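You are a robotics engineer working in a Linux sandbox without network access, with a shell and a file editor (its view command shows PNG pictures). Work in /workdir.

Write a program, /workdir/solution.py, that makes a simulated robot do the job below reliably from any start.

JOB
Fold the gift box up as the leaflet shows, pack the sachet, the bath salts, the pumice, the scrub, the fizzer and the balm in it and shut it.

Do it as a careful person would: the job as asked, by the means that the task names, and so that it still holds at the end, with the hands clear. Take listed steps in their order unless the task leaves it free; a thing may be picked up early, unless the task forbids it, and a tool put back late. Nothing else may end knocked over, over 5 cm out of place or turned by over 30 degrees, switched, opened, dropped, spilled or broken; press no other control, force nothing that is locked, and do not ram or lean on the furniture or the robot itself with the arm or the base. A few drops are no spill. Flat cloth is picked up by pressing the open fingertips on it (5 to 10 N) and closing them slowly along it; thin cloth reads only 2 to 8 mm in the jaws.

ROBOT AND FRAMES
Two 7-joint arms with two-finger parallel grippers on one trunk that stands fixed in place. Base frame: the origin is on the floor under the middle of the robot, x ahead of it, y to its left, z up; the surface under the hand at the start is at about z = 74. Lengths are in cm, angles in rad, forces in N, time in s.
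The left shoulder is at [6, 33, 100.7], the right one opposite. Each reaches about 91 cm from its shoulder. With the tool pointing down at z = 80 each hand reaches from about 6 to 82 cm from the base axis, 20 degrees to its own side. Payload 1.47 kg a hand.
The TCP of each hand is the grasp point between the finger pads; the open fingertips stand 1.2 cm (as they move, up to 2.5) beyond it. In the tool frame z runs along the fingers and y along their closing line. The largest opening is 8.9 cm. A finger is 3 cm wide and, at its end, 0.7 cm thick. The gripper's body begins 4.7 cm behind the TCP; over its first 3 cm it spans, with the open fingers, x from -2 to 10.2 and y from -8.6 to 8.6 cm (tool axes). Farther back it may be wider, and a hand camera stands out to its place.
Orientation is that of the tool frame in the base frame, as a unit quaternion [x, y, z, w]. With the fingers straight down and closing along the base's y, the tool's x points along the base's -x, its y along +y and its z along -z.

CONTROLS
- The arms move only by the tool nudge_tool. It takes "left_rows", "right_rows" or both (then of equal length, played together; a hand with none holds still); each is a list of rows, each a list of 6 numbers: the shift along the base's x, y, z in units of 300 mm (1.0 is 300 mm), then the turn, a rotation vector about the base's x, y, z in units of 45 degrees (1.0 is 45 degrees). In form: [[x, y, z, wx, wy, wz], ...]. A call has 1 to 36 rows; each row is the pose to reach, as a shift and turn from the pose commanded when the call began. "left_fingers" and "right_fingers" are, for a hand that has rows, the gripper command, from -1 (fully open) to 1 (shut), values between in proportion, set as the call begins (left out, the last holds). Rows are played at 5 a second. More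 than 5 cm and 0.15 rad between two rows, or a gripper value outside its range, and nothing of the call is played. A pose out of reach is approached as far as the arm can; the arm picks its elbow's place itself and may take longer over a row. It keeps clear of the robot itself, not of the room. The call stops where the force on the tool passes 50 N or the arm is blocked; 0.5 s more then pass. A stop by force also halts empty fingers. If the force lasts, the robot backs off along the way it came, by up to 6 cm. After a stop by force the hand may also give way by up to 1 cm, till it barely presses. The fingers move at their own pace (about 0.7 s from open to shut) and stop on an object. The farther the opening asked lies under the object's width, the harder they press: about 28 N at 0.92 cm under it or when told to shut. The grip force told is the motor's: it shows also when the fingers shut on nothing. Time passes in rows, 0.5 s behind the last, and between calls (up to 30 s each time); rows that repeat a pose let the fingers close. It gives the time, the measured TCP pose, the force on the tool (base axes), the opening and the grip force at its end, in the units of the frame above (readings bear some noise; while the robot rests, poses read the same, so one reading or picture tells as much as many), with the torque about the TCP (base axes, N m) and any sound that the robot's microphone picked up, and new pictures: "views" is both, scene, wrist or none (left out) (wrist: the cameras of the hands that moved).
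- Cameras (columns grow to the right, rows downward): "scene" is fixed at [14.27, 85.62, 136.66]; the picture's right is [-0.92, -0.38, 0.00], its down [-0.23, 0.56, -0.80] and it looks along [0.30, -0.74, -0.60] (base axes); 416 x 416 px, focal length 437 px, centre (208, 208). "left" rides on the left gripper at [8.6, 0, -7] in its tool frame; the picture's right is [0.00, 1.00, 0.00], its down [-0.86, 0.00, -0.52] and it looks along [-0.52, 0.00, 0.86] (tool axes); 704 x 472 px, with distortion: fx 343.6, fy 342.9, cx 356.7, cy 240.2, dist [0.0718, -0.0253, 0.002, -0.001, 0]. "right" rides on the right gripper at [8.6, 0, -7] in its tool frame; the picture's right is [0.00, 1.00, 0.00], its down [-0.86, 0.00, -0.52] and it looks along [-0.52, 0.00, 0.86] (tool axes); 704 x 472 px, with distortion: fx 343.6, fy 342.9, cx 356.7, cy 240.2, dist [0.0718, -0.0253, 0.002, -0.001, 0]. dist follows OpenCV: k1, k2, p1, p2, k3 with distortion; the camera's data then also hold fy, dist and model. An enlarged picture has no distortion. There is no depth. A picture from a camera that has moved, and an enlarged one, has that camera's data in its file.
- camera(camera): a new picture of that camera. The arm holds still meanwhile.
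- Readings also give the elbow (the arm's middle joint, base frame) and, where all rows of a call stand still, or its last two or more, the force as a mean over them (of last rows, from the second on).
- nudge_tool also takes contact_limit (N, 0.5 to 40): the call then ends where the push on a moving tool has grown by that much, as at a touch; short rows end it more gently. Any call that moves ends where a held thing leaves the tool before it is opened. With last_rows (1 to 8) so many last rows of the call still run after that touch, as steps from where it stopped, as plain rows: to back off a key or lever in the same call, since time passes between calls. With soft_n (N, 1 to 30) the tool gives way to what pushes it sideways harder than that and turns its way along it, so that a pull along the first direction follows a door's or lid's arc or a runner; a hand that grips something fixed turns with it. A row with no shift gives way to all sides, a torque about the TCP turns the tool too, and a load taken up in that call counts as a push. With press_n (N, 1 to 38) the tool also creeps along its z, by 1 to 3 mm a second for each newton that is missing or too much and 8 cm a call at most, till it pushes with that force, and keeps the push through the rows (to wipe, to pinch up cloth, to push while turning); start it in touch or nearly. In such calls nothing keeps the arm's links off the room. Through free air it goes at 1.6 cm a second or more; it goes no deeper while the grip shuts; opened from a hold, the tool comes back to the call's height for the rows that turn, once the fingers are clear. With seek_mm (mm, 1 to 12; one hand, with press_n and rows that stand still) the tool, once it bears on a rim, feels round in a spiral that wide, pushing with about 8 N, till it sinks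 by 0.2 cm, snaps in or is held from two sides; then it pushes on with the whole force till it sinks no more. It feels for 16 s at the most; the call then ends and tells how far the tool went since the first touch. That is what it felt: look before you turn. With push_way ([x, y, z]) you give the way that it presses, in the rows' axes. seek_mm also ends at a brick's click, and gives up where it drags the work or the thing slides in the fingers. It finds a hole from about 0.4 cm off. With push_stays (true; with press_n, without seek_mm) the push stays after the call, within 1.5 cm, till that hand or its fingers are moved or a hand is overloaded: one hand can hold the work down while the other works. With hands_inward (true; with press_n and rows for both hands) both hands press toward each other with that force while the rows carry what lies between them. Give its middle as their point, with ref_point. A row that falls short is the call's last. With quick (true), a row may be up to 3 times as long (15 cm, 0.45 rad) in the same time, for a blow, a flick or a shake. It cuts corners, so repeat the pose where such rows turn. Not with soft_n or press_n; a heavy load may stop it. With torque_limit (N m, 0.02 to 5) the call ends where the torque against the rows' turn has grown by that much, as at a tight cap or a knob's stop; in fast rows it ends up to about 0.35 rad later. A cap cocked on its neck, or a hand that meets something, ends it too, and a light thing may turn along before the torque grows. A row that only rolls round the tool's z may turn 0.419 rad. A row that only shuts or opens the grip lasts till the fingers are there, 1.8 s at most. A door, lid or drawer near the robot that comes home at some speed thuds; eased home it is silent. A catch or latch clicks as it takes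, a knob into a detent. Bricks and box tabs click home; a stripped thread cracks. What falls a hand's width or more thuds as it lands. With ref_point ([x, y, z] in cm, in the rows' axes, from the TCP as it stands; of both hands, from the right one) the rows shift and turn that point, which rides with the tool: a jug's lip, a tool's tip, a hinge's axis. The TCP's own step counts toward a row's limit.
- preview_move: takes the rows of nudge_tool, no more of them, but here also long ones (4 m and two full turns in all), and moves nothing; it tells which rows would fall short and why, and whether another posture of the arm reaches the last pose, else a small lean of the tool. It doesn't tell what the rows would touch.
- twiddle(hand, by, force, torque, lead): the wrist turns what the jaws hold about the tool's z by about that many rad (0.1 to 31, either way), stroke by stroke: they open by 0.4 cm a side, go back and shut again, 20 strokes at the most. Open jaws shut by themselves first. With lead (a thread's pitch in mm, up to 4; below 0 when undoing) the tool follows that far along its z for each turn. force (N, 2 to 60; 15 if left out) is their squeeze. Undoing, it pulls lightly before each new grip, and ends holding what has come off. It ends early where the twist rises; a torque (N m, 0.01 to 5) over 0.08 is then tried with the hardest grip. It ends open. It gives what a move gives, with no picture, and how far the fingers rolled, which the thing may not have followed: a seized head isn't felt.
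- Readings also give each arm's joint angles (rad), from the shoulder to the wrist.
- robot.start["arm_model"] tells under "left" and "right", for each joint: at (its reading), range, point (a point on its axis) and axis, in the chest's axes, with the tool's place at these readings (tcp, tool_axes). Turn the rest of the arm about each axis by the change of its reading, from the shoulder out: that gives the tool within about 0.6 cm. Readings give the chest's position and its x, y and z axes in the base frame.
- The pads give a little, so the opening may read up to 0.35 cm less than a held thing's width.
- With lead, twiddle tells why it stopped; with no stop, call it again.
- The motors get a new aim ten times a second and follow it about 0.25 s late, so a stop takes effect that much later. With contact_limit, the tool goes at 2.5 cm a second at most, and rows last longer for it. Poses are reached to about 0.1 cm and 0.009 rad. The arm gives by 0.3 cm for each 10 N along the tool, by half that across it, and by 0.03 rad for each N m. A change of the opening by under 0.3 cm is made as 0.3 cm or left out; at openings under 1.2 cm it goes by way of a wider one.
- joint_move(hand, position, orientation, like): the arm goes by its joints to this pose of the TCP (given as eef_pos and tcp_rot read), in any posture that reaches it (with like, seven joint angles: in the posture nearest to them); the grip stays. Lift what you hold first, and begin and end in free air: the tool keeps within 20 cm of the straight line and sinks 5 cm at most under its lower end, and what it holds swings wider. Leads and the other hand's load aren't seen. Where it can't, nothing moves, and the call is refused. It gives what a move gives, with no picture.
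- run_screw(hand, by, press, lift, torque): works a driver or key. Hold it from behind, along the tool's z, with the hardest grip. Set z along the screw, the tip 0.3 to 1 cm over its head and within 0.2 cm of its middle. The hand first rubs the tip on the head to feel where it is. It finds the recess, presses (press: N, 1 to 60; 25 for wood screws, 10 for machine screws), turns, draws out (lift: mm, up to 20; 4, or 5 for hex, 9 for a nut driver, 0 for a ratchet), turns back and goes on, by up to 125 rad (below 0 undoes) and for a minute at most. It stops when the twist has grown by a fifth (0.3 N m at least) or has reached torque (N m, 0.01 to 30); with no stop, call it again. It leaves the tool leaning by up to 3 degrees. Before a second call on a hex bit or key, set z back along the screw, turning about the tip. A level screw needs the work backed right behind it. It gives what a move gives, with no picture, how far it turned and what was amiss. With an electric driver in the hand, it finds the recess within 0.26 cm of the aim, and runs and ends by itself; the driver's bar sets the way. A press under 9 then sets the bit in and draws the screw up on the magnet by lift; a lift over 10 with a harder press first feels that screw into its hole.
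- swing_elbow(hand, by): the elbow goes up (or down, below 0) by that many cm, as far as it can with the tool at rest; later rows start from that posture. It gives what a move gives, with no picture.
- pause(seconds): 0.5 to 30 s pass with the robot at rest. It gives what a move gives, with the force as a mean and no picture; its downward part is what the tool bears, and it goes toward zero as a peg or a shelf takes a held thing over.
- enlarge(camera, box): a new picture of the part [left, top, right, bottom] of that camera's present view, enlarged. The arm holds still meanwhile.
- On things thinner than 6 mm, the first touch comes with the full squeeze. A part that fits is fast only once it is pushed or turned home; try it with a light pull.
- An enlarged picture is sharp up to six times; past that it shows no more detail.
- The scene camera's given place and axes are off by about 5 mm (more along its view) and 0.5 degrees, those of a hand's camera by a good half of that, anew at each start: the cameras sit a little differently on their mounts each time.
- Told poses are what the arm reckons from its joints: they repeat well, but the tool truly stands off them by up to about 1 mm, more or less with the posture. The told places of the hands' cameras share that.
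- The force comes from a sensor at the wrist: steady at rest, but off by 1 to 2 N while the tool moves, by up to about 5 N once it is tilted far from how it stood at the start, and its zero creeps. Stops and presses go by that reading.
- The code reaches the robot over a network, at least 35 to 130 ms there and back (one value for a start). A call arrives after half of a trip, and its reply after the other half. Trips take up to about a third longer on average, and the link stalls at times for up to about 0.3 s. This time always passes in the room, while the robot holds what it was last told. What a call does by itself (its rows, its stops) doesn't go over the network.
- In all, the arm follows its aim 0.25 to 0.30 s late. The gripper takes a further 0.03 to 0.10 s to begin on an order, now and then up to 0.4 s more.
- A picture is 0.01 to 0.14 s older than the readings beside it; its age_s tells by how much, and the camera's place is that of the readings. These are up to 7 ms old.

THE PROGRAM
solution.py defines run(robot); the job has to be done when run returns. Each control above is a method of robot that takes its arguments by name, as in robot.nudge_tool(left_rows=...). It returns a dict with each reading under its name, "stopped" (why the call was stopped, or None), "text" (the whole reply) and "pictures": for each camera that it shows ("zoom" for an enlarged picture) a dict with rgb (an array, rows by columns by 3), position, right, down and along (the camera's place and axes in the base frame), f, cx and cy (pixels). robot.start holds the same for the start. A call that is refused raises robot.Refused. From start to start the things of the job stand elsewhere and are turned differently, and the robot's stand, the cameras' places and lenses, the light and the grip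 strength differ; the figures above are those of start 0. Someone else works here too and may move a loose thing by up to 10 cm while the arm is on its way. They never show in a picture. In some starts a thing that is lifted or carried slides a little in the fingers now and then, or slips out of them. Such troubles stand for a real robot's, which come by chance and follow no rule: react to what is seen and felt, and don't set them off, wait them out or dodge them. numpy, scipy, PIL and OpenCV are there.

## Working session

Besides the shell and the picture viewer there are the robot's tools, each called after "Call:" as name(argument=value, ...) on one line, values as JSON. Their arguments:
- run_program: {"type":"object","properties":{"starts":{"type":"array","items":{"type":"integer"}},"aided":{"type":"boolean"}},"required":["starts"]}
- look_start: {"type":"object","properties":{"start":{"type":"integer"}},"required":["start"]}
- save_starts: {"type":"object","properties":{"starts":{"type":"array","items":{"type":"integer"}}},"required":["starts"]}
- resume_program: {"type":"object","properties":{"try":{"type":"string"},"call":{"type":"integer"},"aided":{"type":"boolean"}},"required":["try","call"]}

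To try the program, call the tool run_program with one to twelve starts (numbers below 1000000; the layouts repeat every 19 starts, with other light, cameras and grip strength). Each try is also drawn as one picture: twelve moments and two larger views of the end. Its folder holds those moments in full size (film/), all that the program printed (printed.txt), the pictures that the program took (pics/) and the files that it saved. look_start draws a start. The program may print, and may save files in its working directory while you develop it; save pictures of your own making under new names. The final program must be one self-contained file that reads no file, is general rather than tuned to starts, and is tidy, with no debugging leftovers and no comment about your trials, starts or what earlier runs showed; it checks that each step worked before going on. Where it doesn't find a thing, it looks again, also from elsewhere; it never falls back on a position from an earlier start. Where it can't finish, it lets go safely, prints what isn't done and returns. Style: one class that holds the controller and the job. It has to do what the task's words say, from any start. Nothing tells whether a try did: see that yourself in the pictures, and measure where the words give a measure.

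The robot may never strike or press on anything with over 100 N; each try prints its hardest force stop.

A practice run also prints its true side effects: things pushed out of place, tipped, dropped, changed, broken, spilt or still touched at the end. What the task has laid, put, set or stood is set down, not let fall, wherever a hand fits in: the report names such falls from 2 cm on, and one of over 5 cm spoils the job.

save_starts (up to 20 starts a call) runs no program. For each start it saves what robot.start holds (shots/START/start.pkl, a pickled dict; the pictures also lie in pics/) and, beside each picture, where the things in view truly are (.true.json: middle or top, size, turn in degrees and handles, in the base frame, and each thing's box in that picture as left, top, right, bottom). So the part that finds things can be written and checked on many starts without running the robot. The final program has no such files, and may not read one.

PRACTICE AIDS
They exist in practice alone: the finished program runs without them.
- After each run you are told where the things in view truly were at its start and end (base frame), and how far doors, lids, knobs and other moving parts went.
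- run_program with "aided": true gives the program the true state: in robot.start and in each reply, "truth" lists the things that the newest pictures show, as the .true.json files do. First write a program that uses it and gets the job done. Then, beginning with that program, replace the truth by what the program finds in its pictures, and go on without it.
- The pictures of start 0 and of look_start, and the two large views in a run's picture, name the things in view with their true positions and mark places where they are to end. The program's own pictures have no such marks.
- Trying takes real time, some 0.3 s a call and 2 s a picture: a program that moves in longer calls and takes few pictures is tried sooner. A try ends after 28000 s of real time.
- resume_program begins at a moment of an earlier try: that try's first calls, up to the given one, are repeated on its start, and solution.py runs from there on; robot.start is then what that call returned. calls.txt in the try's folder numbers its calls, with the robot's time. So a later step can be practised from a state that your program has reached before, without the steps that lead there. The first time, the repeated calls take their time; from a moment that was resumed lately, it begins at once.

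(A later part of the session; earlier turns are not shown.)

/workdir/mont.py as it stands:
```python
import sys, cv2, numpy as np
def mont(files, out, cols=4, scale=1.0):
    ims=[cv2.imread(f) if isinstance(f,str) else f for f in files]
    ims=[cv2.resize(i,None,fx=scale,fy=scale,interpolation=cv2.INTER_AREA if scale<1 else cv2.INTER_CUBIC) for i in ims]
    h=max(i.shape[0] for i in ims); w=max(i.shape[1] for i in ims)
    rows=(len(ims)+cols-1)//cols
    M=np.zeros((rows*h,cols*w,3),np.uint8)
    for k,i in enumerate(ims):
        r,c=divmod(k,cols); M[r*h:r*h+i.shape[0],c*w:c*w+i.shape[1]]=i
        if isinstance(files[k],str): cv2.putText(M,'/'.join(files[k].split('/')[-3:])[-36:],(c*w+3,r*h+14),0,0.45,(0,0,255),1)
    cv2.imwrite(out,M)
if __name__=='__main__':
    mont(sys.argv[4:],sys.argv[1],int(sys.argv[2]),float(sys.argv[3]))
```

```bash
cd /workdir && cat lib.py && cat e9.py && cat last.sh
```

```text
import numpy as np, cv2, json, math
from scipy.spatial.transform import Rotation as Rot
np.set_printoptions(precision=2, suppress=True, linewidth=200)
A=lambda *a: np.array(a,float)
def rv(v): return Rot.from_rotvec(v).as_matrix()
def Rx(d): return rv([math.radians(d),0,0])
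def Ry(d): return rv([0,math.radians(d),0])
def Rz(d): return rv([0,0,math.radians(d)])
DOWN=np.diag([-1.,1,-1])
def tipz(op):
    # how far the fingertips stand beyond the TCP at this opening
    y=3.5465-(8.89-op)/2
    return 1.2+math.sqrt(5.5**2-y*y)-4.2039
class Bot:
    def __init__(s, robot):
        s.r=robot; s.last=robot.start; s.cmd={}; s.truth={}
        s.take(robot.start)
        for h in ('left','right'): s.sync(h)
    def take(s,r):
        if 'left_eef_pos' in r: s.last=r
        for k in r:
            if 'sound' in k or 'heard' in k: print('SOUND',k,r[k])
        for t in r.get('truth') or []: s.truth[t['name']]=t
        return r
    def pos(s,h): return np.array(s.last[h+'_eef_pos'],float)
    def rot(s,h): return Rot.from_quat(s.last[h+'_tcp_rot']).as_matrix()
    def F(s,h): return np.array(s.last[h+'_contact_force'],float)
    def sync(s,h): s.cmd[h]=(s.pos(h),s.rot(h))
    def move(s, left=None, right=None, step=3.0, astep=0.14, lf=None, rf=None, hold=0, **kw):
        W={h:w for h,w in (('left',left),('right',right)) if w is not None}
        W={h:(w if isinstance(w,list) else [w]) for h,w in W.items()}
        for h,f in (('left',lf),('right',rf)):
            if f is not None and h not in W: W[h]=[s.cmd[h]]
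        n=max(len(w) for w in W.values())
        for h in W: W[h]=[s.cmd[h]]+W[h]+[W[h][-1]]*(n-len(W[h]))
        P={h:[] for h in W}
        for i in range(n):
            k=1
            for h,w in W.items():
                k=max(k,math.ceil(np.linalg.norm(w[i+1][0]-w[i][0])/step-1e-6),math.ceil(Rot.from_matrix(w[i+1][1]@w[i][1].T).magnitude()/astep-1e-6))
            for h,w in W.items():
                d=Rot.from_matrix(w[i+1][1]@w[i][1].T).as_rotvec()
                for j in range(1,k+1): P[h].append((w[i][0]+(w[i+1][0]-w[i][0])*j/k, rv(d*j/k)@w[i][1]))
        for h in P: P[h]+= [P[h][-1]]*hold
        N=len(next(iter(P.values()))); i=0
        views=kw.pop('views',None)
        while i<N:
            m=min(36,N-i)
            while m>1 and any(Rot.from_matrix(p[1]@s.cmd[h][1].T).magnitude()>2.9 for h in P for p in P[h][i:i+m]): m-=1
            a=dict(kw)
            for h in P:
                p0,R0=s.cmd[h]
                a[h+'_rows']=[[*map(float,(p-p0)/30),*map(float,Rot.from_matrix(R@R0.T).as_rotvec()/(math.pi/4))] for p,R in P[h][i:i+m]]
            if i==0:
                if lf is not None: a['left_fingers']=float(1-2*lf/8.89)
                if rf is not None: a['right_fingers']=float(1-2*rf/8.89)
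            if views and i+m>=N: a['views']=views
            r=s.take(s.r.nudge_tool(**a))
            if r['stopped']:
                if 'contact_limit' not in a or 'changed by' not in r['stopped']: raise RuntimeError(r['stopped'])
                for h in P: s.sync(h)
                return r
            for h in P:
                s.cmd[h]=P[h][i+m-1]
                e=np.linalg.norm(s.pos(h)-s.cmd[h][0]); ea=Rot.from_matrix(s.rot(h)@s.cmd[h][1].T).magnitude(); f=np.linalg.norm(s.F(h))
                if 'press_n' not in a and (e>0.3+0.08*f or ea>0.03+0.006*f):
                    print('SHORT',h,round(e,2),round(ea,2),r[h+'_joint angles']); s.sync(h)
            i+=m
        return r
    def go(s,h,w,f=None,**kw):
        return s.move(**{h:w, h[0]+'f':f},**kw)
    def rep(s,tag=''):
        print(tag,*[f"| {h[0]} {s.Rb.T@(s.pos(h)+s.rot(h)[:,2]*tipz(s.last[h+'_opening'])-s.c)} e{np.linalg.norm(s.pos(h)-s.cmd[h][0]):.2f} F{(s.Rb.T@A(*s.last.get(h+'_mean force',s.F(h)))).round(1)} o{s.last[h+'_opening']}" for h in ('left','right')])
    def cam(s,c): return s.take(s.r.camera(camera=c))['pictures'][c]
    def zoom(s,c,box): return s.take(s.r.enlarge(camera=c,box=[int(b) for b in box]))['pictures']['zoom']
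    def angles(s):
        print('  ANG',*[''.join(w[0] for w in k.split()[2:])+('f' if k.endswith('flap') else '')+':'+str(int(t['now'])) for k,t in sorted(s.truth.items()) if 'now' in t and abs(t['now'])>0], s.truth['gift box']['centre'], s.truth['gift box']['yaw'], s.truth['gift box']['tilt'])
class Arm:
    def __init__(s,start,h):
        m=start['arm_model'][h]; C=np.array(start['chest axes']).T; c=np.array(start['chest position'])
        s.q0=np.array(m['at']); s.lim=np.array(m['range']); s.pt=np.array(m['point'])@C.T+c; s.ax=np.array(m['axis'])@C.T
        s.ax/=np.linalg.norm(s.ax,axis=1)[:,None]
        s.p0=C@np.array(m['tcp'])+c; s.R0=C@Rot.from_matrix(np.array(m['tool_axes']).T).as_matrix()
    def fk(s,q):
        R=np.eye(3); t=np.zeros(3); P=[]; Z=[]
        for i in range(7):
            p=R@s.pt[i]+t; z=R@s.ax[i]; P.append(p); Z.append(z)
            Q=cv2.Rodrigues(z*(q[i]-s.q0[i]))[0]; R=Q@R; t=Q@(t-p)+p
        return R@s.p0+t,R@s.R0,np.array(P),np.array(Z)
    def ik(s,p,R,q,bias=True,n=60):
        q=np.array(q,float)
        for it in range(n):
            pp,RR,P,Z=s.fk(q)
            e=np.r_[(p-pp)/30,cv2.Rodrigues(R@RR.T)[0].ravel()]
            J=np.r_[np.cross(Z,pp-P).T/30,Z.T]
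            Ji=J.T@np.linalg.inv(J@J.T+1e-3*np.eye(6))
            d=Ji@e
            if bias and it<n-10:
                g=np.zeros(7); g[2]=-q[2]*0.5; d+=g-Ji@(J@g)
            q=np.clip(q+d*min(1,0.4/max(1e-9,abs(d).max())),s.lim[:,0]+.05,s.lim[:,1]-.05)
        pp,RR,P,Z=s.fk(q)
        return q,np.linalg.norm(p-pp)+30*Rot.from_matrix(R@RR.T).magnitude()
    def seed(s,p):
        a=math.atan2(p[1]-s.pt[0][1],p[0]-s.pt[0][0])
        return A(a*s.ax[0][2],0.3,0,1.5,0,1.3,0)
    def solve(s,p,R):
        best=None
        for j7 in (0,-2,2):
            q=s.seed(p); q[6]=j7
            q,e=s.ik(p,R,q)
            if best is None or e<best[1]-0.05: best=(q,e)
        return best
def jmove(b,h,pose):
    a=Arm(b.r.start if 'arm_model' in b.r.start else START0,h); q,e=a.solve(*pose)
    r=b.take(b.r.joint_move(hand=h,position=[float(x) for x in pose[0]],orientation=[float(x) for x in Rot.from_matrix(pose[1]).as_quat()],like=[float(x) for x in q]))
    b.sync(h); print('jmove',h,q,round(e,2),'->',r[h+'_joint angles'],r['stopped'])
def tool(z,x):
    z=A(*z); z/=np.linalg.norm(z); x=A(*x); x=x-z*(x@z); x/=np.linalg.norm(x)
    return np.array([x,np.cross(z,x),z]).T
def tip(p,R,off): return (p-R@A(*off),R)
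def boxframe(b):
    g=b.truth['gift box']; c=A(*g['centre']); c[2]=74; yaw=g['yaw']
    T=b.truth
    if 'gift box lid flap' in T and 'gift box inner wall' in T and abs(T['gift box back wall']['now'])<1 and abs(T['gift box front wall']['now'])<1:
        d=A(*T['gift box lid flap']['pivot'])-A(*T['gift box inner wall']['pivot']); yaw=math.degrees(math.atan2(-d[0],d[1]))
    Rb=Rz(yaw); b.Rb=Rb; b.c=c
    return (lambda *p: c+Rb@A(*p)),Rb
START0={'arm_model': {'left': {'at': [0.47874, -0.10123, 0.0391, 1.92178, 0.00454, 1.31912, -2.62585], 'range': [[-3.05433, 3.05433], [-2.02458, 2.05949], [-3.05433, 3.05433], [-0.05236, 3.15905], [-3.05433, 3.05433], [-1.65806, 3.10669], [-3.05433, 3.05433]], 'point': [[6.0, 33.0, 0.0], [6.0, 33.0, 0.0], [3.37, 34.36, 29.15], [7.91, 31.78, 29.68], [38.42, 14.41, 28.72], [38.42, 14.41, 28.72], [45.04, 10.64, 19.03]], 'axis': [[0.0, 0.0, -1.0], [0.4606, 0.8876, 0.0], [0.0897, -0.0465, -0.9949], [0.4948, 0.869, 0.004], [-0.8425, 0.4786, 0.2473], [0.4939, 0.8695, -0.0004], [-0.0013, 0.0012, 1.0]], 'slides': [False, False, False, False, False, False, False], 'tcp': [45.06, 10.63, 4.05], 'tool_axes': [[-1.0, 0.0008, -0.0013], [0.0008, 1.0, -0.0012], [0.0013, -0.0012, -1.0]]}, 'right': {'at': [-1.59331, -0.45658, 1.27653, 2.04762, 0.4571, 1.26711, 2.64801], 'range': [[-3.05433, 3.05433], [-2.02458, 2.05949], [-3.05433, 3.05433], [-0.05236, 3.15905], [-3.05433, 3.05433], [-1.65806, 3.10669], [-3.05433, 3.05433]], 'point': [[6.0, -33.0, 0.0], [6.0, -33.0, 0.0], [6.29, -20.09, 26.3], [11.28, -21.57, 26.97], [43.52, -35.04, 23.39], [43.52, -35.04, 23.39], [50.21, -38.65, 13.69]], 'axis': [[0.0, 0.0, 1.0], [0.9997, -0.0225, 0.0], [0.0099, 0.4407, 0.8976], [0.3092, 0.8523, -0.4219], [0.8403, -0.4526, -0.2983], [0.474, 0.8805, -0.0007], [0.0003, -0.0009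, -1.0]], 'slides': [False, False, False, False, False, False, False], 'tcp': [50.22, -38.66, -1.29], 'tool_axes': [[-1.0, 0.0002, -0.0003], [0.0002, 1.0, -0.0009], [0.0003, -0.0009, -1.0]]}}, 'chest axes': [[1.0, 0.0, 0.0], [0.0, 1.0, 0.0], [0.0, 0.0, 1.0]], 'chest position': [0.0, -0.0, 100.7]}
def project(p,X):
    d=X-p['position']; z=d@p['along']; x=d@p['right']/z; y=d@p['down']/z
    if p.get('dist') is not None:
        k1,k2,p1,p2,k3=p['dist']; r=x*x+y*y; g=1+k1*r+k2*r*r+k3*r**3
        x,y=x*g+2*p1*x*y+p2*(r+2*x*x), y*g+p1*(r+2*y*y)+2*p2*x*y
    return np.stack([p['cx']+p['f']*x,p['cy']+p.get('fy',p['f'])*y],-1)
def run(robot):
    s=Job(robot); s.locate('scene'); s.locate('left')
    s.crease(1); s.crease(-1); s.locate('scene')
#!/bin/bash
# usage: last.sh [cols] [scale] [sed range] [glob]
d=$(ls -d runs/* | tail -1)
python3 mont.py v/a.png ${1:-3} ${2:-1} $(ls $d/pics/*${4}.png | grep -v /000_ | sed -n "${3:-p}")
echo $d
```

```bash
cd /workdir && cat ops.py
```

```text
SH={'left':A(6,33),'right':A(6,-33)}
TIP=2.42
def sind(a): return math.sin(math.radians(a))
def cosd(a): return math.cos(math.radians(a))
class Job(Bot):
    def locate(s,cam='left',tag=''):
        s.cam(cam); T=s.truth
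        g=T['gift box']; c=A(*g['centre']); c[2]=74; yaw=g['yaw']
        s.c=c; s.Rb=Rz(yaw); print(tag,round(s.last['time_s']),end=' '); s.angles()
    def B(s,*p): return s.c+s.Rb@A(*p)
    def local(s,p): return s.Rb.T@(p-s.c)
    def ori(s,cam,lean=0,az=0):
        "tool orientation in the box frame: top leaning by lean toward azimuth az, camera toward azimuth cam"
        return s.Rb@rv(math.radians(lean)*A(-sind(az),cosd(az),0))@Rz(cam)@np.diag([1.,-1,-1])
    def at(s,p,R,off=(0,0,TIP)): return (s.B(*p)-R@A(*off),R)
    def pt(s,h,off=(0,0,TIP)): return s.local(s.pos(h)+s.rot(h)@A(*off))
    def Fb(s,h): return s.Rb.T@A(*s.last.get(h+'_mean force',s.F(h)))
    def say(s,h,tag,off=(0,0,TIP)): print('  ',tag,h[0],s.pt(h,off),s.Fb(h).round(1),s.last[h+'_opening'])
    def wait(s,t): s.take(s.r.pause(seconds=t))
    def up(s,h,z=14,f=None):
        s.sync(h); p,R=s.cmd[h]
        s.go(h,(A(p[0],p[1],max(p[2],74+z)),R),f=f,step=4)
    def travel(s,h,pose,z=14,f=None,hold=1):
        p,R=s.cmd[h]; z=max(74+z,pose[0][2]); W=[]
        if p[2]<z-0.5: W.append((A(p[0],p[1],z),R))
        q=A(*pose[0][:2],z)
        def j7(p,R):
            d=R@A(0,1,0); r=p[:2]-SH[h]
            return (math.degrees(math.atan2(d[1],d[0])-math.atan2(r[1],r[0]))+90+180)%360-180
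        a0,a1=j7(p,R),j7(*pose)
        if abs(a1-a0)>120:
            m=(A(p[0],p[1],max(z,p[2]))+q)/2; r=m[:2]-SH[h]
            W.append((m,Rz(math.degrees(math.atan2(r[1],r[0]))+(a0+a1)/2)@np.diag([1.,-1,-1])))
        W+=[(q,pose[1]),pose]
        s.go(h,W,f=f,step=4,hold=hold)
    def hold(s,h,x,y,force=35,lean=40,az=-90):
        R=s.ori(az+180,lean,az)
        low=0.3+1.6*sind(lean)
        s.travel(h,s.at((x,y,low+0.3),R),f=0)
        s.go(h,s.cmd[h],hold=8,press_n=force,push_way=[0,0,-1],push_stays=True); s.sync(h); s.say(h,'hold')
    def unhold(s,h):
        s.sync(h); p,R=s.cmd[h]
        s.take(s.r.nudge_tool(**{h+'_rows':[[0,0,z/30,0,0,0] for z in (1,2.5,4,6,8,8)]})); s.sync(h)
    def wall(s,k,y=-3):
        h='left'; az=90-90*k
        R=s.ori(90,3,az); P=(0,4.44*k,1.2)
        s.travel(h,s.at((15.2*k,y,5),R,P),f=8.89); s.locate(tag='before')
        R=s.ori(90,3,az)
        s.go(h,[s.at((15*k,y,0.8),R,P),s.at((15*k,y,0.1),R,P)],step=1.5,hold=1)
        dn=dict(press_n=6,push_way=[0,0,-1])
        s.go(h,s.cmd[h],hold=4,**dn)
        x=13.7
        for i in range(4):
            s.go(h,s.at((x*k,y,0.1),R,P),step=0.25,hold=2,**dn); s.say(h,'edge',P)
            if s.Fb(h)[0]*k>7: break
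            x-=0.3
        z0=s.pt(h,P)[2]
        s.cmd[h]=s.at((x*k,y,z0-0.18),R,P)
        s.go(h,[s.at((k*(x-0.4-4.8*(1-cosd(a))),y,z0+4.8*sind(a)*(1-0.06*a/60)),R,P) for a in (4,8,12,16,20,25,30,35,40,45,50,55,60)],hold=10); s.say(h,'lift',P)
        s.go(h,[s.at((k*13.5,y,4.2),R,P),s.at((k*15.5,y,5),R,P),s.at((k*17,y,7),R,P)],hold=1); s.locate(tag='lifted')
        R=s.ori(90); P=(0,-0.6*k,TIP)
        s.go(h,s.at((k*15.3,y,6),R,P),f=0,hold=1)
        W=[s.at((k*15.3,y,0.6),R,P)]+[s.at((k*(9.65+4.82*cosd(a)+0.4),y,4.82*sind(a)-1.7),R,P) for a in (30,37,43,50,60,70,80,90)]
        def arc(a,r=3.8): return s.at((k*(9.65+r*cosd(a)+0.15*sind(a)),y,0.15+r*sind(a)-0.15*cosd(a)),R,P)
        s.go(h,W+[arc(100,3.5)]+[arc(a) for a in range(110,131,5)],hold=1); s.say(h,'130',P)
        s.go(h,[arc(a) for a in (134,138,142,146,150,154,158,160)],hold=2); s.say(h,'top',P)
        s.wait(8); s.say(h,'top',P); s.locate(tag='held')
        s.go(h,[arc(a) for a in range(140,89,-10)]+[s.at((k*12,y,4),R,P),s.at((k*12,y,9),R,P)],hold=1); s.locate(tag='folded')
    def ear(s,k,e,h='left',top=160):
        "k: side, e: +1 back, -1 front"
        R=s.ori(90); hy=7.8*e; r=4.3
        def arc(a,gap=0):
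            d=A(-k*sind(a),e*cosd(a),0); n=A(k*cosd(a),e*sind(a),0)
            ax=s.Rb.T@R
            t=max(1.6*abs(n@ax[:,0])+0.6*abs(n@ax[:,1]),0.85*abs(n@ax[:,0])+1.3*abs(n@ax[:,1]))
            p=A(9.65*k,hy,0)+d*r+n*(t+0.15+gap)
            return s.at((p[0]+k*0.6,p[1],2.6),R)
        s.travel(h,arc(0,1.2),z=10,f=0)
        s.go(h,[arc(a) for a in range(0,top+1,10)],hold=2); s.say(h,'ear')
        s.wait(8); s.locate(h,'held')
        s.go(h,[arc(a) for a in range(top-10,69,-20)]); s.up(h,10); s.locate(h,'ear')
    def hold2(s,h,x,y,R,force=25):
        M=s.Rb.T@R
        low=0.3+1.6*abs(M[2,0])+0.6*abs(M[2,1])
        s.travel(h,s.at((x,y,low+0.3),R),f=0)
        s.go(h,s.cmd[h],hold=4,press_n=9,push_way=[0,0,-1]); s.say(h,'hold')
        s.go(h,s.cmd[h],hold=6,press_n=force,push_way=[0,0,-1],push_stays=True); s.sync(h); s.say(h,'hold')
    def catch(s,h,az,c,L,t,cam,over,top):
        u=A(cosd(az),sind(az),0); v=A(-sind(az),cosd(az),0)
        def p(d,z): return u*d+v*t+A(0,0,z)
        R=s.ori(cam,3,az); P=(0,4.44*np.sign((s.Rb@u)@R[:,1]),1.2); e=c+L
        s.travel(h,s.at(p(e+0.7,5),R,P),f=8.89); s.locate(h,'before')
        R=s.ori(cam,3,az)
        dn=dict(press_n=5,push_way=[0,0,-1])
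        for attempt in range(4):
            e=c+L
            s.go(h,[s.at(p(e+0.55,0.8),R,P),s.at(p(e+0.55,0.1),R,P)],step=1.5,hold=1)
            s.go(h,s.cmd[h],hold=4,**dn)
            x=e-0.8
            for i in range(4):
                s.go(h,s.at(p(x,0.1),R,P),step=0.25,hold=2,**dn); s.say(h,'edge',P)
                if s.Fb(h)@u>7: break
                x-=0.3
            z0=s.pt(h,P)[2]; e=s.pt(h,P)@u
            s.cmd[h]=s.at(p(x,z0-0.15),R,P)
            def arc(z): return s.at(p(e-L+(L-over)/L*math.sqrt(L*L-z*z),z0+z*(1-0.8*z/L/L)),R,P)
            s.go(h,[arc(z) for z in (0,0,0.1,0.25,0.5,0.8,1.1,1.4)],hold=2); s.say(h,'up',P)
            if s.Fb(h)@u>2: break
            s.go(h,s.at(p(e+1,2),R,P),hold=1); s.sync(h)
        a0=math.degrees(math.asin(1.4/L)); n=int(L*math.radians(top-a0)/0.45)
        W=[arc(L*sind(a)) for a in np.linspace(a0,top,n+1)[1:]]
        s.go(h,W,hold=12); s.say(h,'lift',P)
        d=e-L*(1-cosd(top)); z=L*sind(top)
        s.go(h,[s.at(p(d+1.5,z+0.5),R,P),s.at(p(e+1,z+1),R,P),s.at(p(e+2,z+2),R,P)],hold=1); s.locate(h,'lifted')
    def front(s):
        h='right'; R=s.ori(0); op=4.2; tz=tipz(op)
        sg=np.sign((s.Rb@A(0,1,0))@R[:,1])
        P=(0,sg*(op/2+0.6),tz); Q=(0,sg*op/2,tz)
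        a1,a2,a3=[s.truth['gift box '+n]['now'] for n in ('front wall','wall top','inner wall')]
        E=sum(l*A(cosd(a),sind(a)) for l,a in ((4.8,a1),(0.7,a1+a2),(4.7,a1+a2+a3)))
        L=np.linalg.norm(E)-0.25; a0=math.degrees(math.atan2(E[1],E[0])); print(L,a0)
        def edge(a): return s.at((0,-8.15-L*cosd(a)-0.7+0.4,L*sind(a)-1.6),R,P)
        s.go(h,[s.at((0,-19.5,8),R,P)],f=op,hold=1)
        s.go(h,[s.at((0,-19.3,0.4),R,P)]+[edge(a) for a in np.linspace(max(a0,12),40,6)],hold=2); s.say(h,'40',P); s.locate(h)
        s.go(h,[edge(a) for a in np.linspace(45,70,6)],hold=2); s.say(h,'70',P); s.locate(h)
        s.go(h,[edge(a) for a in np.linspace(75,100,6)],hold=2); s.say(h,'100',P); s.locate(h)
        def over(a,r=3.9): return s.at((0,-7.9+r*sind(a)-0.2*cosd(a),5.0+r*cosd(a)+0.3*sind(a)),R,P)
        for W in ([over(a,3.6) for a in (30,)],[over(a) for a in (40,50,60)],[over(a) for a in (70,80,90)]):
            s.go(h,W,hold=2); s.say(h,'over',P); s.locate(h)
        for z in (4.3,3.3,2.3,1.3):
            s.go(h,s.at((0,-4.45,z),R,Q),step=0.4,hold=2); s.say(h,'down',Q); s.locate(h)
        for op2 in (3.2,2.2,1.5,0):
            s.go(h,s.at((0,-8.4+max(op2,1.1)/2,1.3),R,(0,0,tipz(op2))),f=op2,hold=3); s.say(h,'pinch'); s.locate(h); print([l for l in s.last['text'].split('\n') if 'ound' in l or 'lick' in l])
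    def hold3(s,h,x,y,R,op=6,force=25,z=14):
        M=s.Rb.T@R
        low=0.3+1.6*abs(M[2,0])+(0.6+op/2)*abs(M[2,1])
        s.travel(h,s.at((x,y,low+0.3),R,(0,0,tipz(op))),f=op,z=z)
        s.go(h,s.cmd[h],hold=4,press_n=9,push_way=[0,0,-1])
        s.go(h,s.cmd[h],hold=6,press_n=force,push_way=[0,0,-1],push_stays=True); s.sync(h); s.say(h,'hold',(0,0,tipz(op)))
    def ear2(s,k,e,h,R,a0=-20,top=150):
        hy=7.8*e; r=4.3
        def arc(a,gap=0):
            d=A(-k*sind(a),e*cosd(a),0); n=A(k*cosd(a),e*sind(a),0)
            ax=s.Rb.T@R
            t=max(1.6*abs(n@ax[:,0])+0.6*abs(n@ax[:,1]),0.85*abs(n@ax[:,0])+1.3*abs(n@ax[:,1]))
            p=A(9.65*k,hy,0)+d*r+n*(t+0.15+gap)
            return s.at((p[0]+k*0.3,p[1],2.6),R)
        s.travel(h,arc(a0,1.2),z=10,f=0)
        s.go(h,[arc(a) for a in range(a0,top+1,10)],hold=2); s.say(h,'ear')
        s.wait(6)
        s.go(h,[arc(a) for a in range(top-10,59,-20)]); s.up(h,10); s.locate(h,'ear')
    def seat(s,k,h,R):
        a=s.truth['gift box '+('left' if k<0 else 'right')+' side']['now']
        def p(a,d=0): return s.at((k*(9.65+4.65*cosd(a)-3.6*sind(a)),-7.8,0.15+4.65*sind(a)+3.6*cosd(a)+d),R)
        s.travel(h,p(a,0.5),z=10,f=0)
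        s.go(h,[p(b) for b in np.linspace(a,94,5)],hold=3); s.say(h,'seat'); s.up(h,10); s.locate(h,'seat')
    def front(s):
        h='right'; R=s.ori(0); op=4.2; tz=tipz(op)
        sg=np.sign((s.Rb@A(0,1,0))@R[:,1])
        P=(0,sg*(op/2+0.6),tz); Q=(0,sg*op/2,tz)
        a1,a2,a3=[s.truth['gift box '+n]['now'] for n in ('front wall','wall top','inner wall')]
        E=sum(l*A(cosd(a),sind(a)) for l,a in ((4.8,a1),(0.7,a1+a2),(4.7,a1+a2+a3)))
        L=np.linalg.norm(E)-0.25; a0=math.degrees(math.atan2(E[1],E[0])); print(L,a0)
        def edge(a): return s.at((0,-8.15-L*cosd(a)-0.7+0.4,L*sind(a)-1.6),R,P)
        s.go(h,[s.at((0,-19.5,8),R,P)],f=op,hold=1)
        s.go(h,[s.at((0,-19.3,0.4),R,P)]+[edge(a) for a in np.linspace(max(a0,12),100,16)],hold=2); s.say(h,'100',P); s.locate(h)
        def over(a,r=3.7): return s.at((0,-7.9+r*sind(a)-0.2*cosd(a),5.0+r*cosd(a)+0.3*sind(a)),R,P)
        for W in ([over(a,3.6) for a in (30,40,50,60)],[over(a) for a in (70,80,90)]):
            s.go(h,W,hold=2); s.say(h,'over',P); s.locate(h)
        for z in (4.3,3.3,2.3,1.3):
            s.go(h,s.at((0,-4.6,z),R,Q),step=0.4,hold=2); s.say(h,'down',Q); s.locate(h)
            if s.Fb(h)[2]>18: return
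        for op2 in (3.2,2.2,1.5,0):
            s.go(h,s.at((0,-8.4+max(op2,1.1)/2,1.3),R,(0,0,tipz(op2))),f=op2,hold=3); s.say(h,'pinch'); s.locate(h); print([l for l in s.last['text'].split('\n') if 'ound' in l or 'lick' in l])
        s.go(h,s.cmd[h],f=3,hold=3); s.up(h,12); s.locate(h)
    def chain(s,*parts):
        "rotation and shift of the last panel; parts: (hinge point, outward direction, angle)"
        R=np.eye(3); t=np.zeros(3)
        for p,u,a in parts:
            p=A(*p,0.15); Q=rv(np.cross(A(*u,0),A(0,0,1))*math.radians(a))
            t=t+R@(p-Q@p); R=R@Q
        return R,t
    def lidparts(s,b,l): return [((0,8.15),(0,1),b),((0,12.95),(0,1),l)]
    def ang(s,n): return s.truth['gift box '+n]['now']
    def pinchfront(s):
        R=s.ori(0)
        s.travel('right',s.at((0,-7.8,2.0),R),f=3)
        s.go('right',s.cmd['right'],f=0,hold=4); s.say('right','pinch')
    def back(s):
        h='left'; R=s.ori(0); f0=s.ang('lid flap')
        sg=np.sign((s.Rb@A(0,-1,0))@R[:,1]); P=(0,sg*0.6,TIP)
        def edge(b):
            Q,t=s.chain(*s.lidparts(b,0.8*b),((0,28.3),(0,1),f0+0.15*b))
            return Q@A(0,32.3,0)+t
        s.go(h,[s.at((0,34,6),R,P)],f=0,hold=1)
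        W=[s.at((0,33.5,0.5),R,P)]+[s.at(edge(b)+A(0,0.3,-1.8),R,P) for b in np.arange(1,31,2.0)]
        s.go(h,W,hold=1); s.say(h,'30',P); s.locate(h)
        def crease(b):
            Q,t=s.chain(*s.lidparts(b,0.8*b))
            return Q@A(0,27.5,0)+t
        s.go(h,[s.at(crease(b)+A(0,0.7,0),R,P) for b in (35,40,45,50)],hold=1); s.say(h,'50',P); s.locate(h)
        s.go(h,[s.at((0,11.8,12),s.ori(0,25,90)),s.at((0,11,4.2),s.ori(0,45,90))],hold=1); s.say(h,'low'); s.locate(h)
        s.go(h,s.at((0,8.6,4.2),s.ori(0,45,90)),step=0.5,hold=1); s.say(h,'up'); s.wait(6); s.locate(h)
        s.go(h,[s.at((0,16,4.2),s.ori(0,45,90)),s.at((0,26,10),s.ori(0,45,90)),s.at((0,26,28),s.ori(0,15,90))],hold=1); s.locate(h,'back')
    def wing(s,k,top=135,tilt=20):
        h='left'; b,l=s.ang('back wall'),s.ang('lid')
        def pose(a,back=0):
            Q,t=s.chain(*s.lidparts(b,l),((9.18*k,20),(k,0),a))
            z=-(Q@A(k*sind(tilt),cosd(tilt),0)); x=Q@A(1,0,0)
            R=s.Rb@tool(z,x)
            return s.at(Q@A(k*11.9,24.2,0.15)+t-z*back,R)
        s.travel(h,pose(0,7),z=28,f=5)
        s.go(h,pose(0),hold=1); s.go(h,pose(0),f=0,hold=4); s.say(h,'grip')
        for a0,a1 in ((0,100),(100,top)):
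            s.go(h,[pose(a) for a in np.linspace(a0,a1,1+round((a1-a0)/6))[1:]],hold=2); s.say(h,a1); print(s.last['left_moment'],s.last['left_joint angles']); s.locate(h)
        s.wait(8); s.locate(h)
        s.go(h,[pose(a) for a in np.linspace(top,85,8)[1:]],hold=1)
        s.go(h,pose(85),f=2.5,hold=2); s.go(h,pose(85,9),hold=1); s.locate(h,'wing')
    def back(s):
        h='left'; R=s.ori(0); f0=s.ang('lid flap')
        sg=np.sign((s.Rb@A(0,1,0))@R[:,1]); P=(0,sg*4.44,1.2)
        def edge(l):
            Q,t=s.chain(*s.lidparts(min(0.3*l,12),l),((0,28.3),(0,1),f0+min(0.3*l,10)))
            return Q@A(0,32.3,0)+t
        W=[s.at((0,33.5,4),R,P),s.at((0,33.5,0.3),R,P)]+[s.at(edge(l)+A(0,0,-min(1.8,edge(l)[2]-0.3)),R,P) for l in np.arange(1,47,2.0)]
        s.go(h,W,hold=1); s.say(h,'raised',P); s.locate(h)
        p=edge(50)+A(0,0,-2.0)
        s.go(h,s.at(p,R),f=0,step=1,hold=3); s.say(h,'grip'); s.locate(h)
        def pose(b,l):
            Q,t=s.chain(*s.lidparts(b,l))
            return s.at(Q@A(0,28.3,0.15)+t+A(0,0,2.0),R)
        s.go(h,[pose(b,50) for b in range(15,66,5)],hold=2); s.say(h,'pull'); s.wait(5); s.locate(h)
        s.go(h,[pose(b,l) for b,l in ((55,45),(45,40),(32,30))],hold=1)
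        s.go(h,s.cmd[h],f=4,hold=2); s.up(h,28); s.locate(h,'pulled')
    def upright(s,b0):
        h='left'; R=s.ori(0,55,90); sg=np.sign((s.Rb@A(0,-1,0))@R[:,1]); P=(0,sg*0.6,TIP)
        def pose(b,lean,r=3.9): return s.at((0,8.15+r*cosd(b)+0.15*sind(b),0.15+r*sind(b)-0.15*cosd(b)),s.ori(0,lean,90),P)
        p=pose(b0,55)
        s.go(h,[s.at((0,30,27),s.ori(0,20,90)),s.at((0,32,12),R),(p[0]+s.Rb@A(0,14,2),R),(p[0]+s.Rb@A(0,3,0),R),p],f=0,step=4,hold=1); s.say(h,'behind',P)
        s.go(h,[pose(b,55-(b-b0)/(95-b0)*15) for b in np.linspace(b0,95,10)],hold=1); s.say(h,'up',P); s.locate(h)
        return pose
    def flap(s,top=100):
        h='left'; b,l=s.ang('back wall'),s.ang('lid')
        def pose(b,l,a,back=0):
            Q,t=s.chain(*s.lidparts(b,l),((0,28.3),(0,1),a))
            z=-Q[:,1]
            return s.at(Q@A(0,30,0.15)+t-z*back,s.Rb@tool(z,(1,0,0)))
        s.travel(h,pose(b,l,0,5),z=30,f=5)
        s.go(h,pose(b,l,0),hold=1); s.go(h,pose(b,l,0),f=0,hold=4); s.say(h,'grip')
        s.go(h,[pose(b-10*t,l+(-12-l)*t,top*t) for t in np.linspace(0,1,14)[1:]],hold=2); s.say(h,'flap'); s.wait(4); s.locate(h)
        W=[pose(b-10*(1-t),-12+22*t,top-40*t) for t in np.linspace(0,1,6)[1:]]
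        s.go(h,W,hold=1); s.go(h,W[-1],f=3,hold=2); s.go(h,pose(b,10,top-40,7),hold=1); s.locate(h,'flap')
    def crease(s,k,tilt=30):
        h='left'; b,l=s.ang('back wall'),s.ang('lid')
        Q,t=s.chain(*s.lidparts(b,l)); U,V,N=k*Q[:,0],Q[:,1],Q[:,2]
        def pose(psi,w,back=0,slack=0):
            c=sind(psi)*U+cosd(psi)*N; l=cosd(psi)*U-sind(psi)*N
            z=-(cosd(tilt)*V+sind(tilt)*l); x=cosd(tilt)*l-sind(tilt)*V
            p=Q@A(7.0*k,25.4,0)+t+1.6*x+c*(w/2)-z*back
            return s.at(p,s.Rb@tool(z,k*x),(0,0,tipz(w+slack)))
        s.travel(h,pose(45,4.8,7,2.5),z=28,f=7.3)
        s.go(h,pose(45,4.8,0,2.5),step=1.5,hold=1); s.say(h,'in')
        for psi,w in ((42,4.0),(33,3.2),(22,2.4),(10,1.2)):
            s.go(h,pose(psi,w),f=w,hold=2); s.say(h,(psi,w)); s.locate(h)
        s.wait(8); s.locate(h)
        s.go(h,pose(25,3.5),f=3.5,hold=1);s.go(h,pose(45,4.8,0,2.5),f=7.3,hold=2); s.go(h,pose(45,4.8,8,2.5),hold=1); s.locate(h,'creased')
```

Call:
resume_program(try="037_start18", call=204, aided=true)

```text
start 18: the program ran to its end; ended at 434 s after 35 calls; force stops 0; side effects: gift box front is still touched; gift box inner is still touched; picture: runs/039_start18/film.png
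truly, at the start (base frame, cm): gift box middle [42.1, 22.1, 74.1], turned 5.0 degrees; sachet middle [61.7, -12.1, 75.6], turned -85.0 degrees; gift box inside top [42.1, 22.3, 74.3], turned 5.0 degrees; bath salts middle [44.2, -20.8, 75.7], turned -94.0 degrees; pumice middle [52.9, -12.0, 75.5], turned -89.0 degrees; scrub middle [44.1, -12.2, 75.6], turned -97.0 degrees; fizzer middle [61.8, -20.8, 75.6], turned -89.0 degrees; balm middle [53.0, -20.8, 75.4], turned -79.0 degrees; gift box front wall middle [43.1, 11.6, 74.1], turned to -0.0 degrees (shut 90.0, open 0.0); gift box wall top middle [43.3, 8.9, 74.1], turned to -0.0 degrees (shut 90.0, open 0.0); gift box left side middle [30.1, 21.0, 74.1], turned to 0.0 degrees (shut 90.0, open 0.0); gift box right side middle [54.1, 23.2, 74.1], turned to 0.0 degrees (shut 90.0, open 0.0); gift box inner wall middle [43.6, 6.2, 74.1], turned to 0.0 degrees (shut 90.0, open 0.0); gift box back wall middle [41.1, 32.7, 74.1], turned to -0.0 degrees (shut 90.0, open 0.0); gift box left front ear middle [31.1, 10.3, 74.1], turned to -0.0 degrees (shut 90.0, open 0.0); gift box right front ear middle [55.1, 12.5, 74.1], turned to -0.0 degrees (shut 90.0, open 0.0)
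truly, at the end (base frame, cm): gift box middle [39.8, 23.0, 74.2], turned 3.0 degrees; sachet middle [61.7, -12.1, 75.6], turned -85.0 degrees; gift box inside top [39.8, 23.2, 74.3], turned 3.0 degrees; scrub middle [44.1, -12.2, 75.6], turned -97.0 degrees; fizzer middle [61.8, -20.8, 75.6], turned -89.0 degrees; gift box wall top middle [40.2, 15.2, 78.9], turned to 93.9 degrees (shut 90.0, open 0.0); gift box front wall middle [40.2, 14.8, 76.6], turned to 89.5 degrees (shut 90.0, open 0.0); gift box inner wall middle [40.2, 15.5, 76.6], turned to 86.6 degrees (shut 90.0, open 0.0); gift box left front ear middle [33.5, 14.8, 76.6], turned to 89.6 degrees (shut 90.0, open 0.0); gift box lid flap middle [38.9, 40.3, 93.9], turned to -3.1 degrees (shut 90.0, open 0.0); gift box right side middle [49.4, 23.5, 76.6], turned to 90.0 degrees (shut 90.0, open 0.0); gift box left side middle [30.2, 22.5, 76.6], turned to 90.2 degrees (shut 90.0, open 0.0); gift box left lid wing middle [29.7, 34.9, 85.8], turned to 82.3 degrees (shut 90.0, open 0.0); gift box right back ear middle [46.3, 31.1, 76.6], turned to 91.0 degrees (shut 90.0, open 0.0); gift box left back ear middle [32.5, 30.4, 76.6], turned to 91.0 degrees (shut 90.0, open 0.0); gift box lid middle [39.1, 37.0, 84.8], turned to 24.8 degrees (shut 90.0, open 0.0)
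truly, parts that move: gift box front wall turns from 90 (shut) to 0 (open) degrees: -0 at the start, -0 to 90.2 on the way, 89.5 at the end; gift box wall top turns from 90 (shut) to 0 (open) degrees: -0 at the start, -0 to 94 on the way, 93.9 at the end; gift box left side turns from 90 (shut) to 0 (open) degrees: 0 at the start, 0 to 90.3 on the way, 90.2 at the end; gift box right side turns from 90 (shut) to 0 (open) degrees: 0 at the start, 0 to 90 on the way, 90 at the end; gift box inner wall turns from 90 (shut) to 0 (open) degrees: 0 at the start, 0 to 86.6 on the way, 86.6 at the end; gift box back wall turns from 90 (shut) to 0 (open) degrees: -0 at the start, -0 to 90.5 on the way, 45.8 at the end; gift box left front ear turns from 90 (shut) to 0 (open) degrees: -0 at the start, -0 to 89.6 on the way, 89.6 at the end; gift box right front ear turns from 90 (shut) to 0 (open) degrees: -0 at the start, -0 to 89.6 on the way, 89.6 at the end
 384   ANG bw:44 fw:89 iw:86 lbe:91 lfe:89 llw:79 ls:90 lff:-3 rbe:91 rfe:89 rs:90 wt:94 [39.8, 23.0, 74.2] 3.0 0
 384   ANG bw:44 fw:89 iw:86 lbe:91 lfe:89 llw:79 ls:90 l:23 lff:-3 rbe:91 rfe:89 rs:90 wt:94 [39.8, 23.0, 74.2] 3.0 0
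   in l [ 9.37 15.09 14.09] [ 0.8 -0.1 -0.9] 7.31
   (42, 4.0) l [ 9.35 15.66 14.43] [ 0.7  0.1 -0.8] 4.0
 391   ANG bw:44 fw:89 iw:86 lbe:91 lfe:89 llw:79 ls:90 l:23 lff:-3 rbe:91 rfe:89 rlw:79 rs:90 wt:93 [39.8, 23.0, 74.2] 3.0 0
   (33, 3.2) l [ 9.04 15.65 14.54] [ 2.  -0.1 -1.5] 3.25
 392   ANG bw:44 fw:89 iw:86 lbe:91 lfe:89 llw:79 ls:90 l:23 lff:-3 rbe:91 rfe:89 rlw:90 rs:90 wt:93 [39.7, 23.0, 74.2] 4.0 0
   (22, 2.4) l [ 8.84 15.67 14.57] [ 3.9  0.1 -0.7] 2.27
 394   ANG bw:44 fw:89 iw:86 lbe:91 lfe:89 llw:79 ls:90 l:23 lff:-3 rbe:91 rfe:89 rlw:109 rs:90 wt:93 [39.4, 23.0, 74.2] 5.0 0
   (10, 1.2) l [ 8.65 15.93 14.53] [ 5.   0.2 -0.7] 1.32
 395   ANG bw:43 fw:89 iw:86 lbe:91 lfe:89 llw:79 ls:90 l:25 lff:-3 rbe:91 rfe:89 rlw:137 rs:90 wt:93 [39.2, 23.1, 74.2] 6.0 0
 404   ANG bw:43 fw:89 iw:86 lbe:91 lfe:89 llw:79 ls:90 l:25 lff:-3 rbe:91 rfe:89 rlw:137 rs:90 wt:94 [39.2, 23.1, 74.2] 6.0 0
creased 409   ANG bw:45 fw:89 iw:86 lbe:91 lfe:89 llw:79 ls:90 l:24 lff:-3 rbe:91 rfe:89 rlw:82 rs:90 wt:94 [39.8, 23.0, 74.2] 3.0 0
   in l [-9.44 14.74 14.23] [1.  0.3 0.6] 7.31
   (42, 4.0) l [-9.36 15.29 14.59] [0.9 0.4 0.4] 4.0
 416   ANG bw:44 fw:89 iw:86 lbe:91 lfe:89 llw:80 ls:90 l:23 lff:-3 rbe:91 rfe:89 rlw:82 rs:90 wt:93 [39.8, 23.0, 74.2] 3.0 0
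   (33, 3.2) l [-9.09 15.34 14.65] [-0.7  0.5  0.8] 3.25
 418   ANG bw:46 fw:89 iw:86 lbe:91 lfe:89 llw:90 ls:90 l:24 lff:-3 rbe:91 rfe:89 rlw:82 rs:90 wt:93 [39.9, 23.0, 74.2] 2.0 0
   (22, 2.4) l [-8.87 15.28 14.71] [-2.4  0.6  1.1] 2.35
 419   ANG bw:45 fw:89 iw:86 lbe:91 lfe:89 llw:109 ls:90 l:24 lff:-3 rbe:91 rfe:89 rlw:82 rs:90 wt:93 [40.2, 23.0, 74.2] 1.0 0
   (10, 1.2) l [-8.6  15.56 14.63] [-4.2  0.8  2. ] 1.32
 421   ANG bw:45 fw:89 iw:86 lbe:91 lfe:89 llw:138 ls:90 l:25 lff:-3 rbe:91 rfe:89 rlw:82 rs:90 wt:93 [40.5, 22.9, 74.2] 0.0 0
 429   ANG bw:45 fw:89 iw:86 lbe:91 lfe:89 llw:138 ls:90 l:25 lff:-3 rbe:91 rfe:89 rlw:82 rs:90 wt:94 [40.5, 22.9, 74.2] 0.0 0
creased 434   ANG bw:45 fw:89 iw:86 lbe:91 lfe:89 llw:82 ls:90 l:24 lff:-3 rbe:91 rfe:89 rlw:82 rs:90 wt:93 [39.8, 23.0, 74.2] 3.0 0
 434   ANG bw:45 fw:89 iw:86 lbe:91 lfe:89 llw:82 ls:90 l:24 lff:-3 rbe:91 rfe:89 rlw:82 rs:90 wt:93 [39.8, 23.0, 74.2] 3.0 0
```

```bash
cd /workdir && ls runs/039_start18/pics | head -40; ./last.sh 3 0.7 '3,8p' left
```

```text
248_left.json
248_left.png
249_scene.json
249_scene.png
250_left.json
250_left.png
254_left.json
254_left.png
256_left.json
256_left.png
258_left.json
258_left.png
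260_left.json
260_left.png
262_left.json
262_left.png
267_left.json
267_left.png
271_left.json
271_left.png
273_left.json
273_left.png
275_left.json
275_left.png
277_left.json
277_left.png
280_left.json
280_left.png
284_left.json
284_left.png
285_scene.json
285_scene.png
runs/039_start18
```

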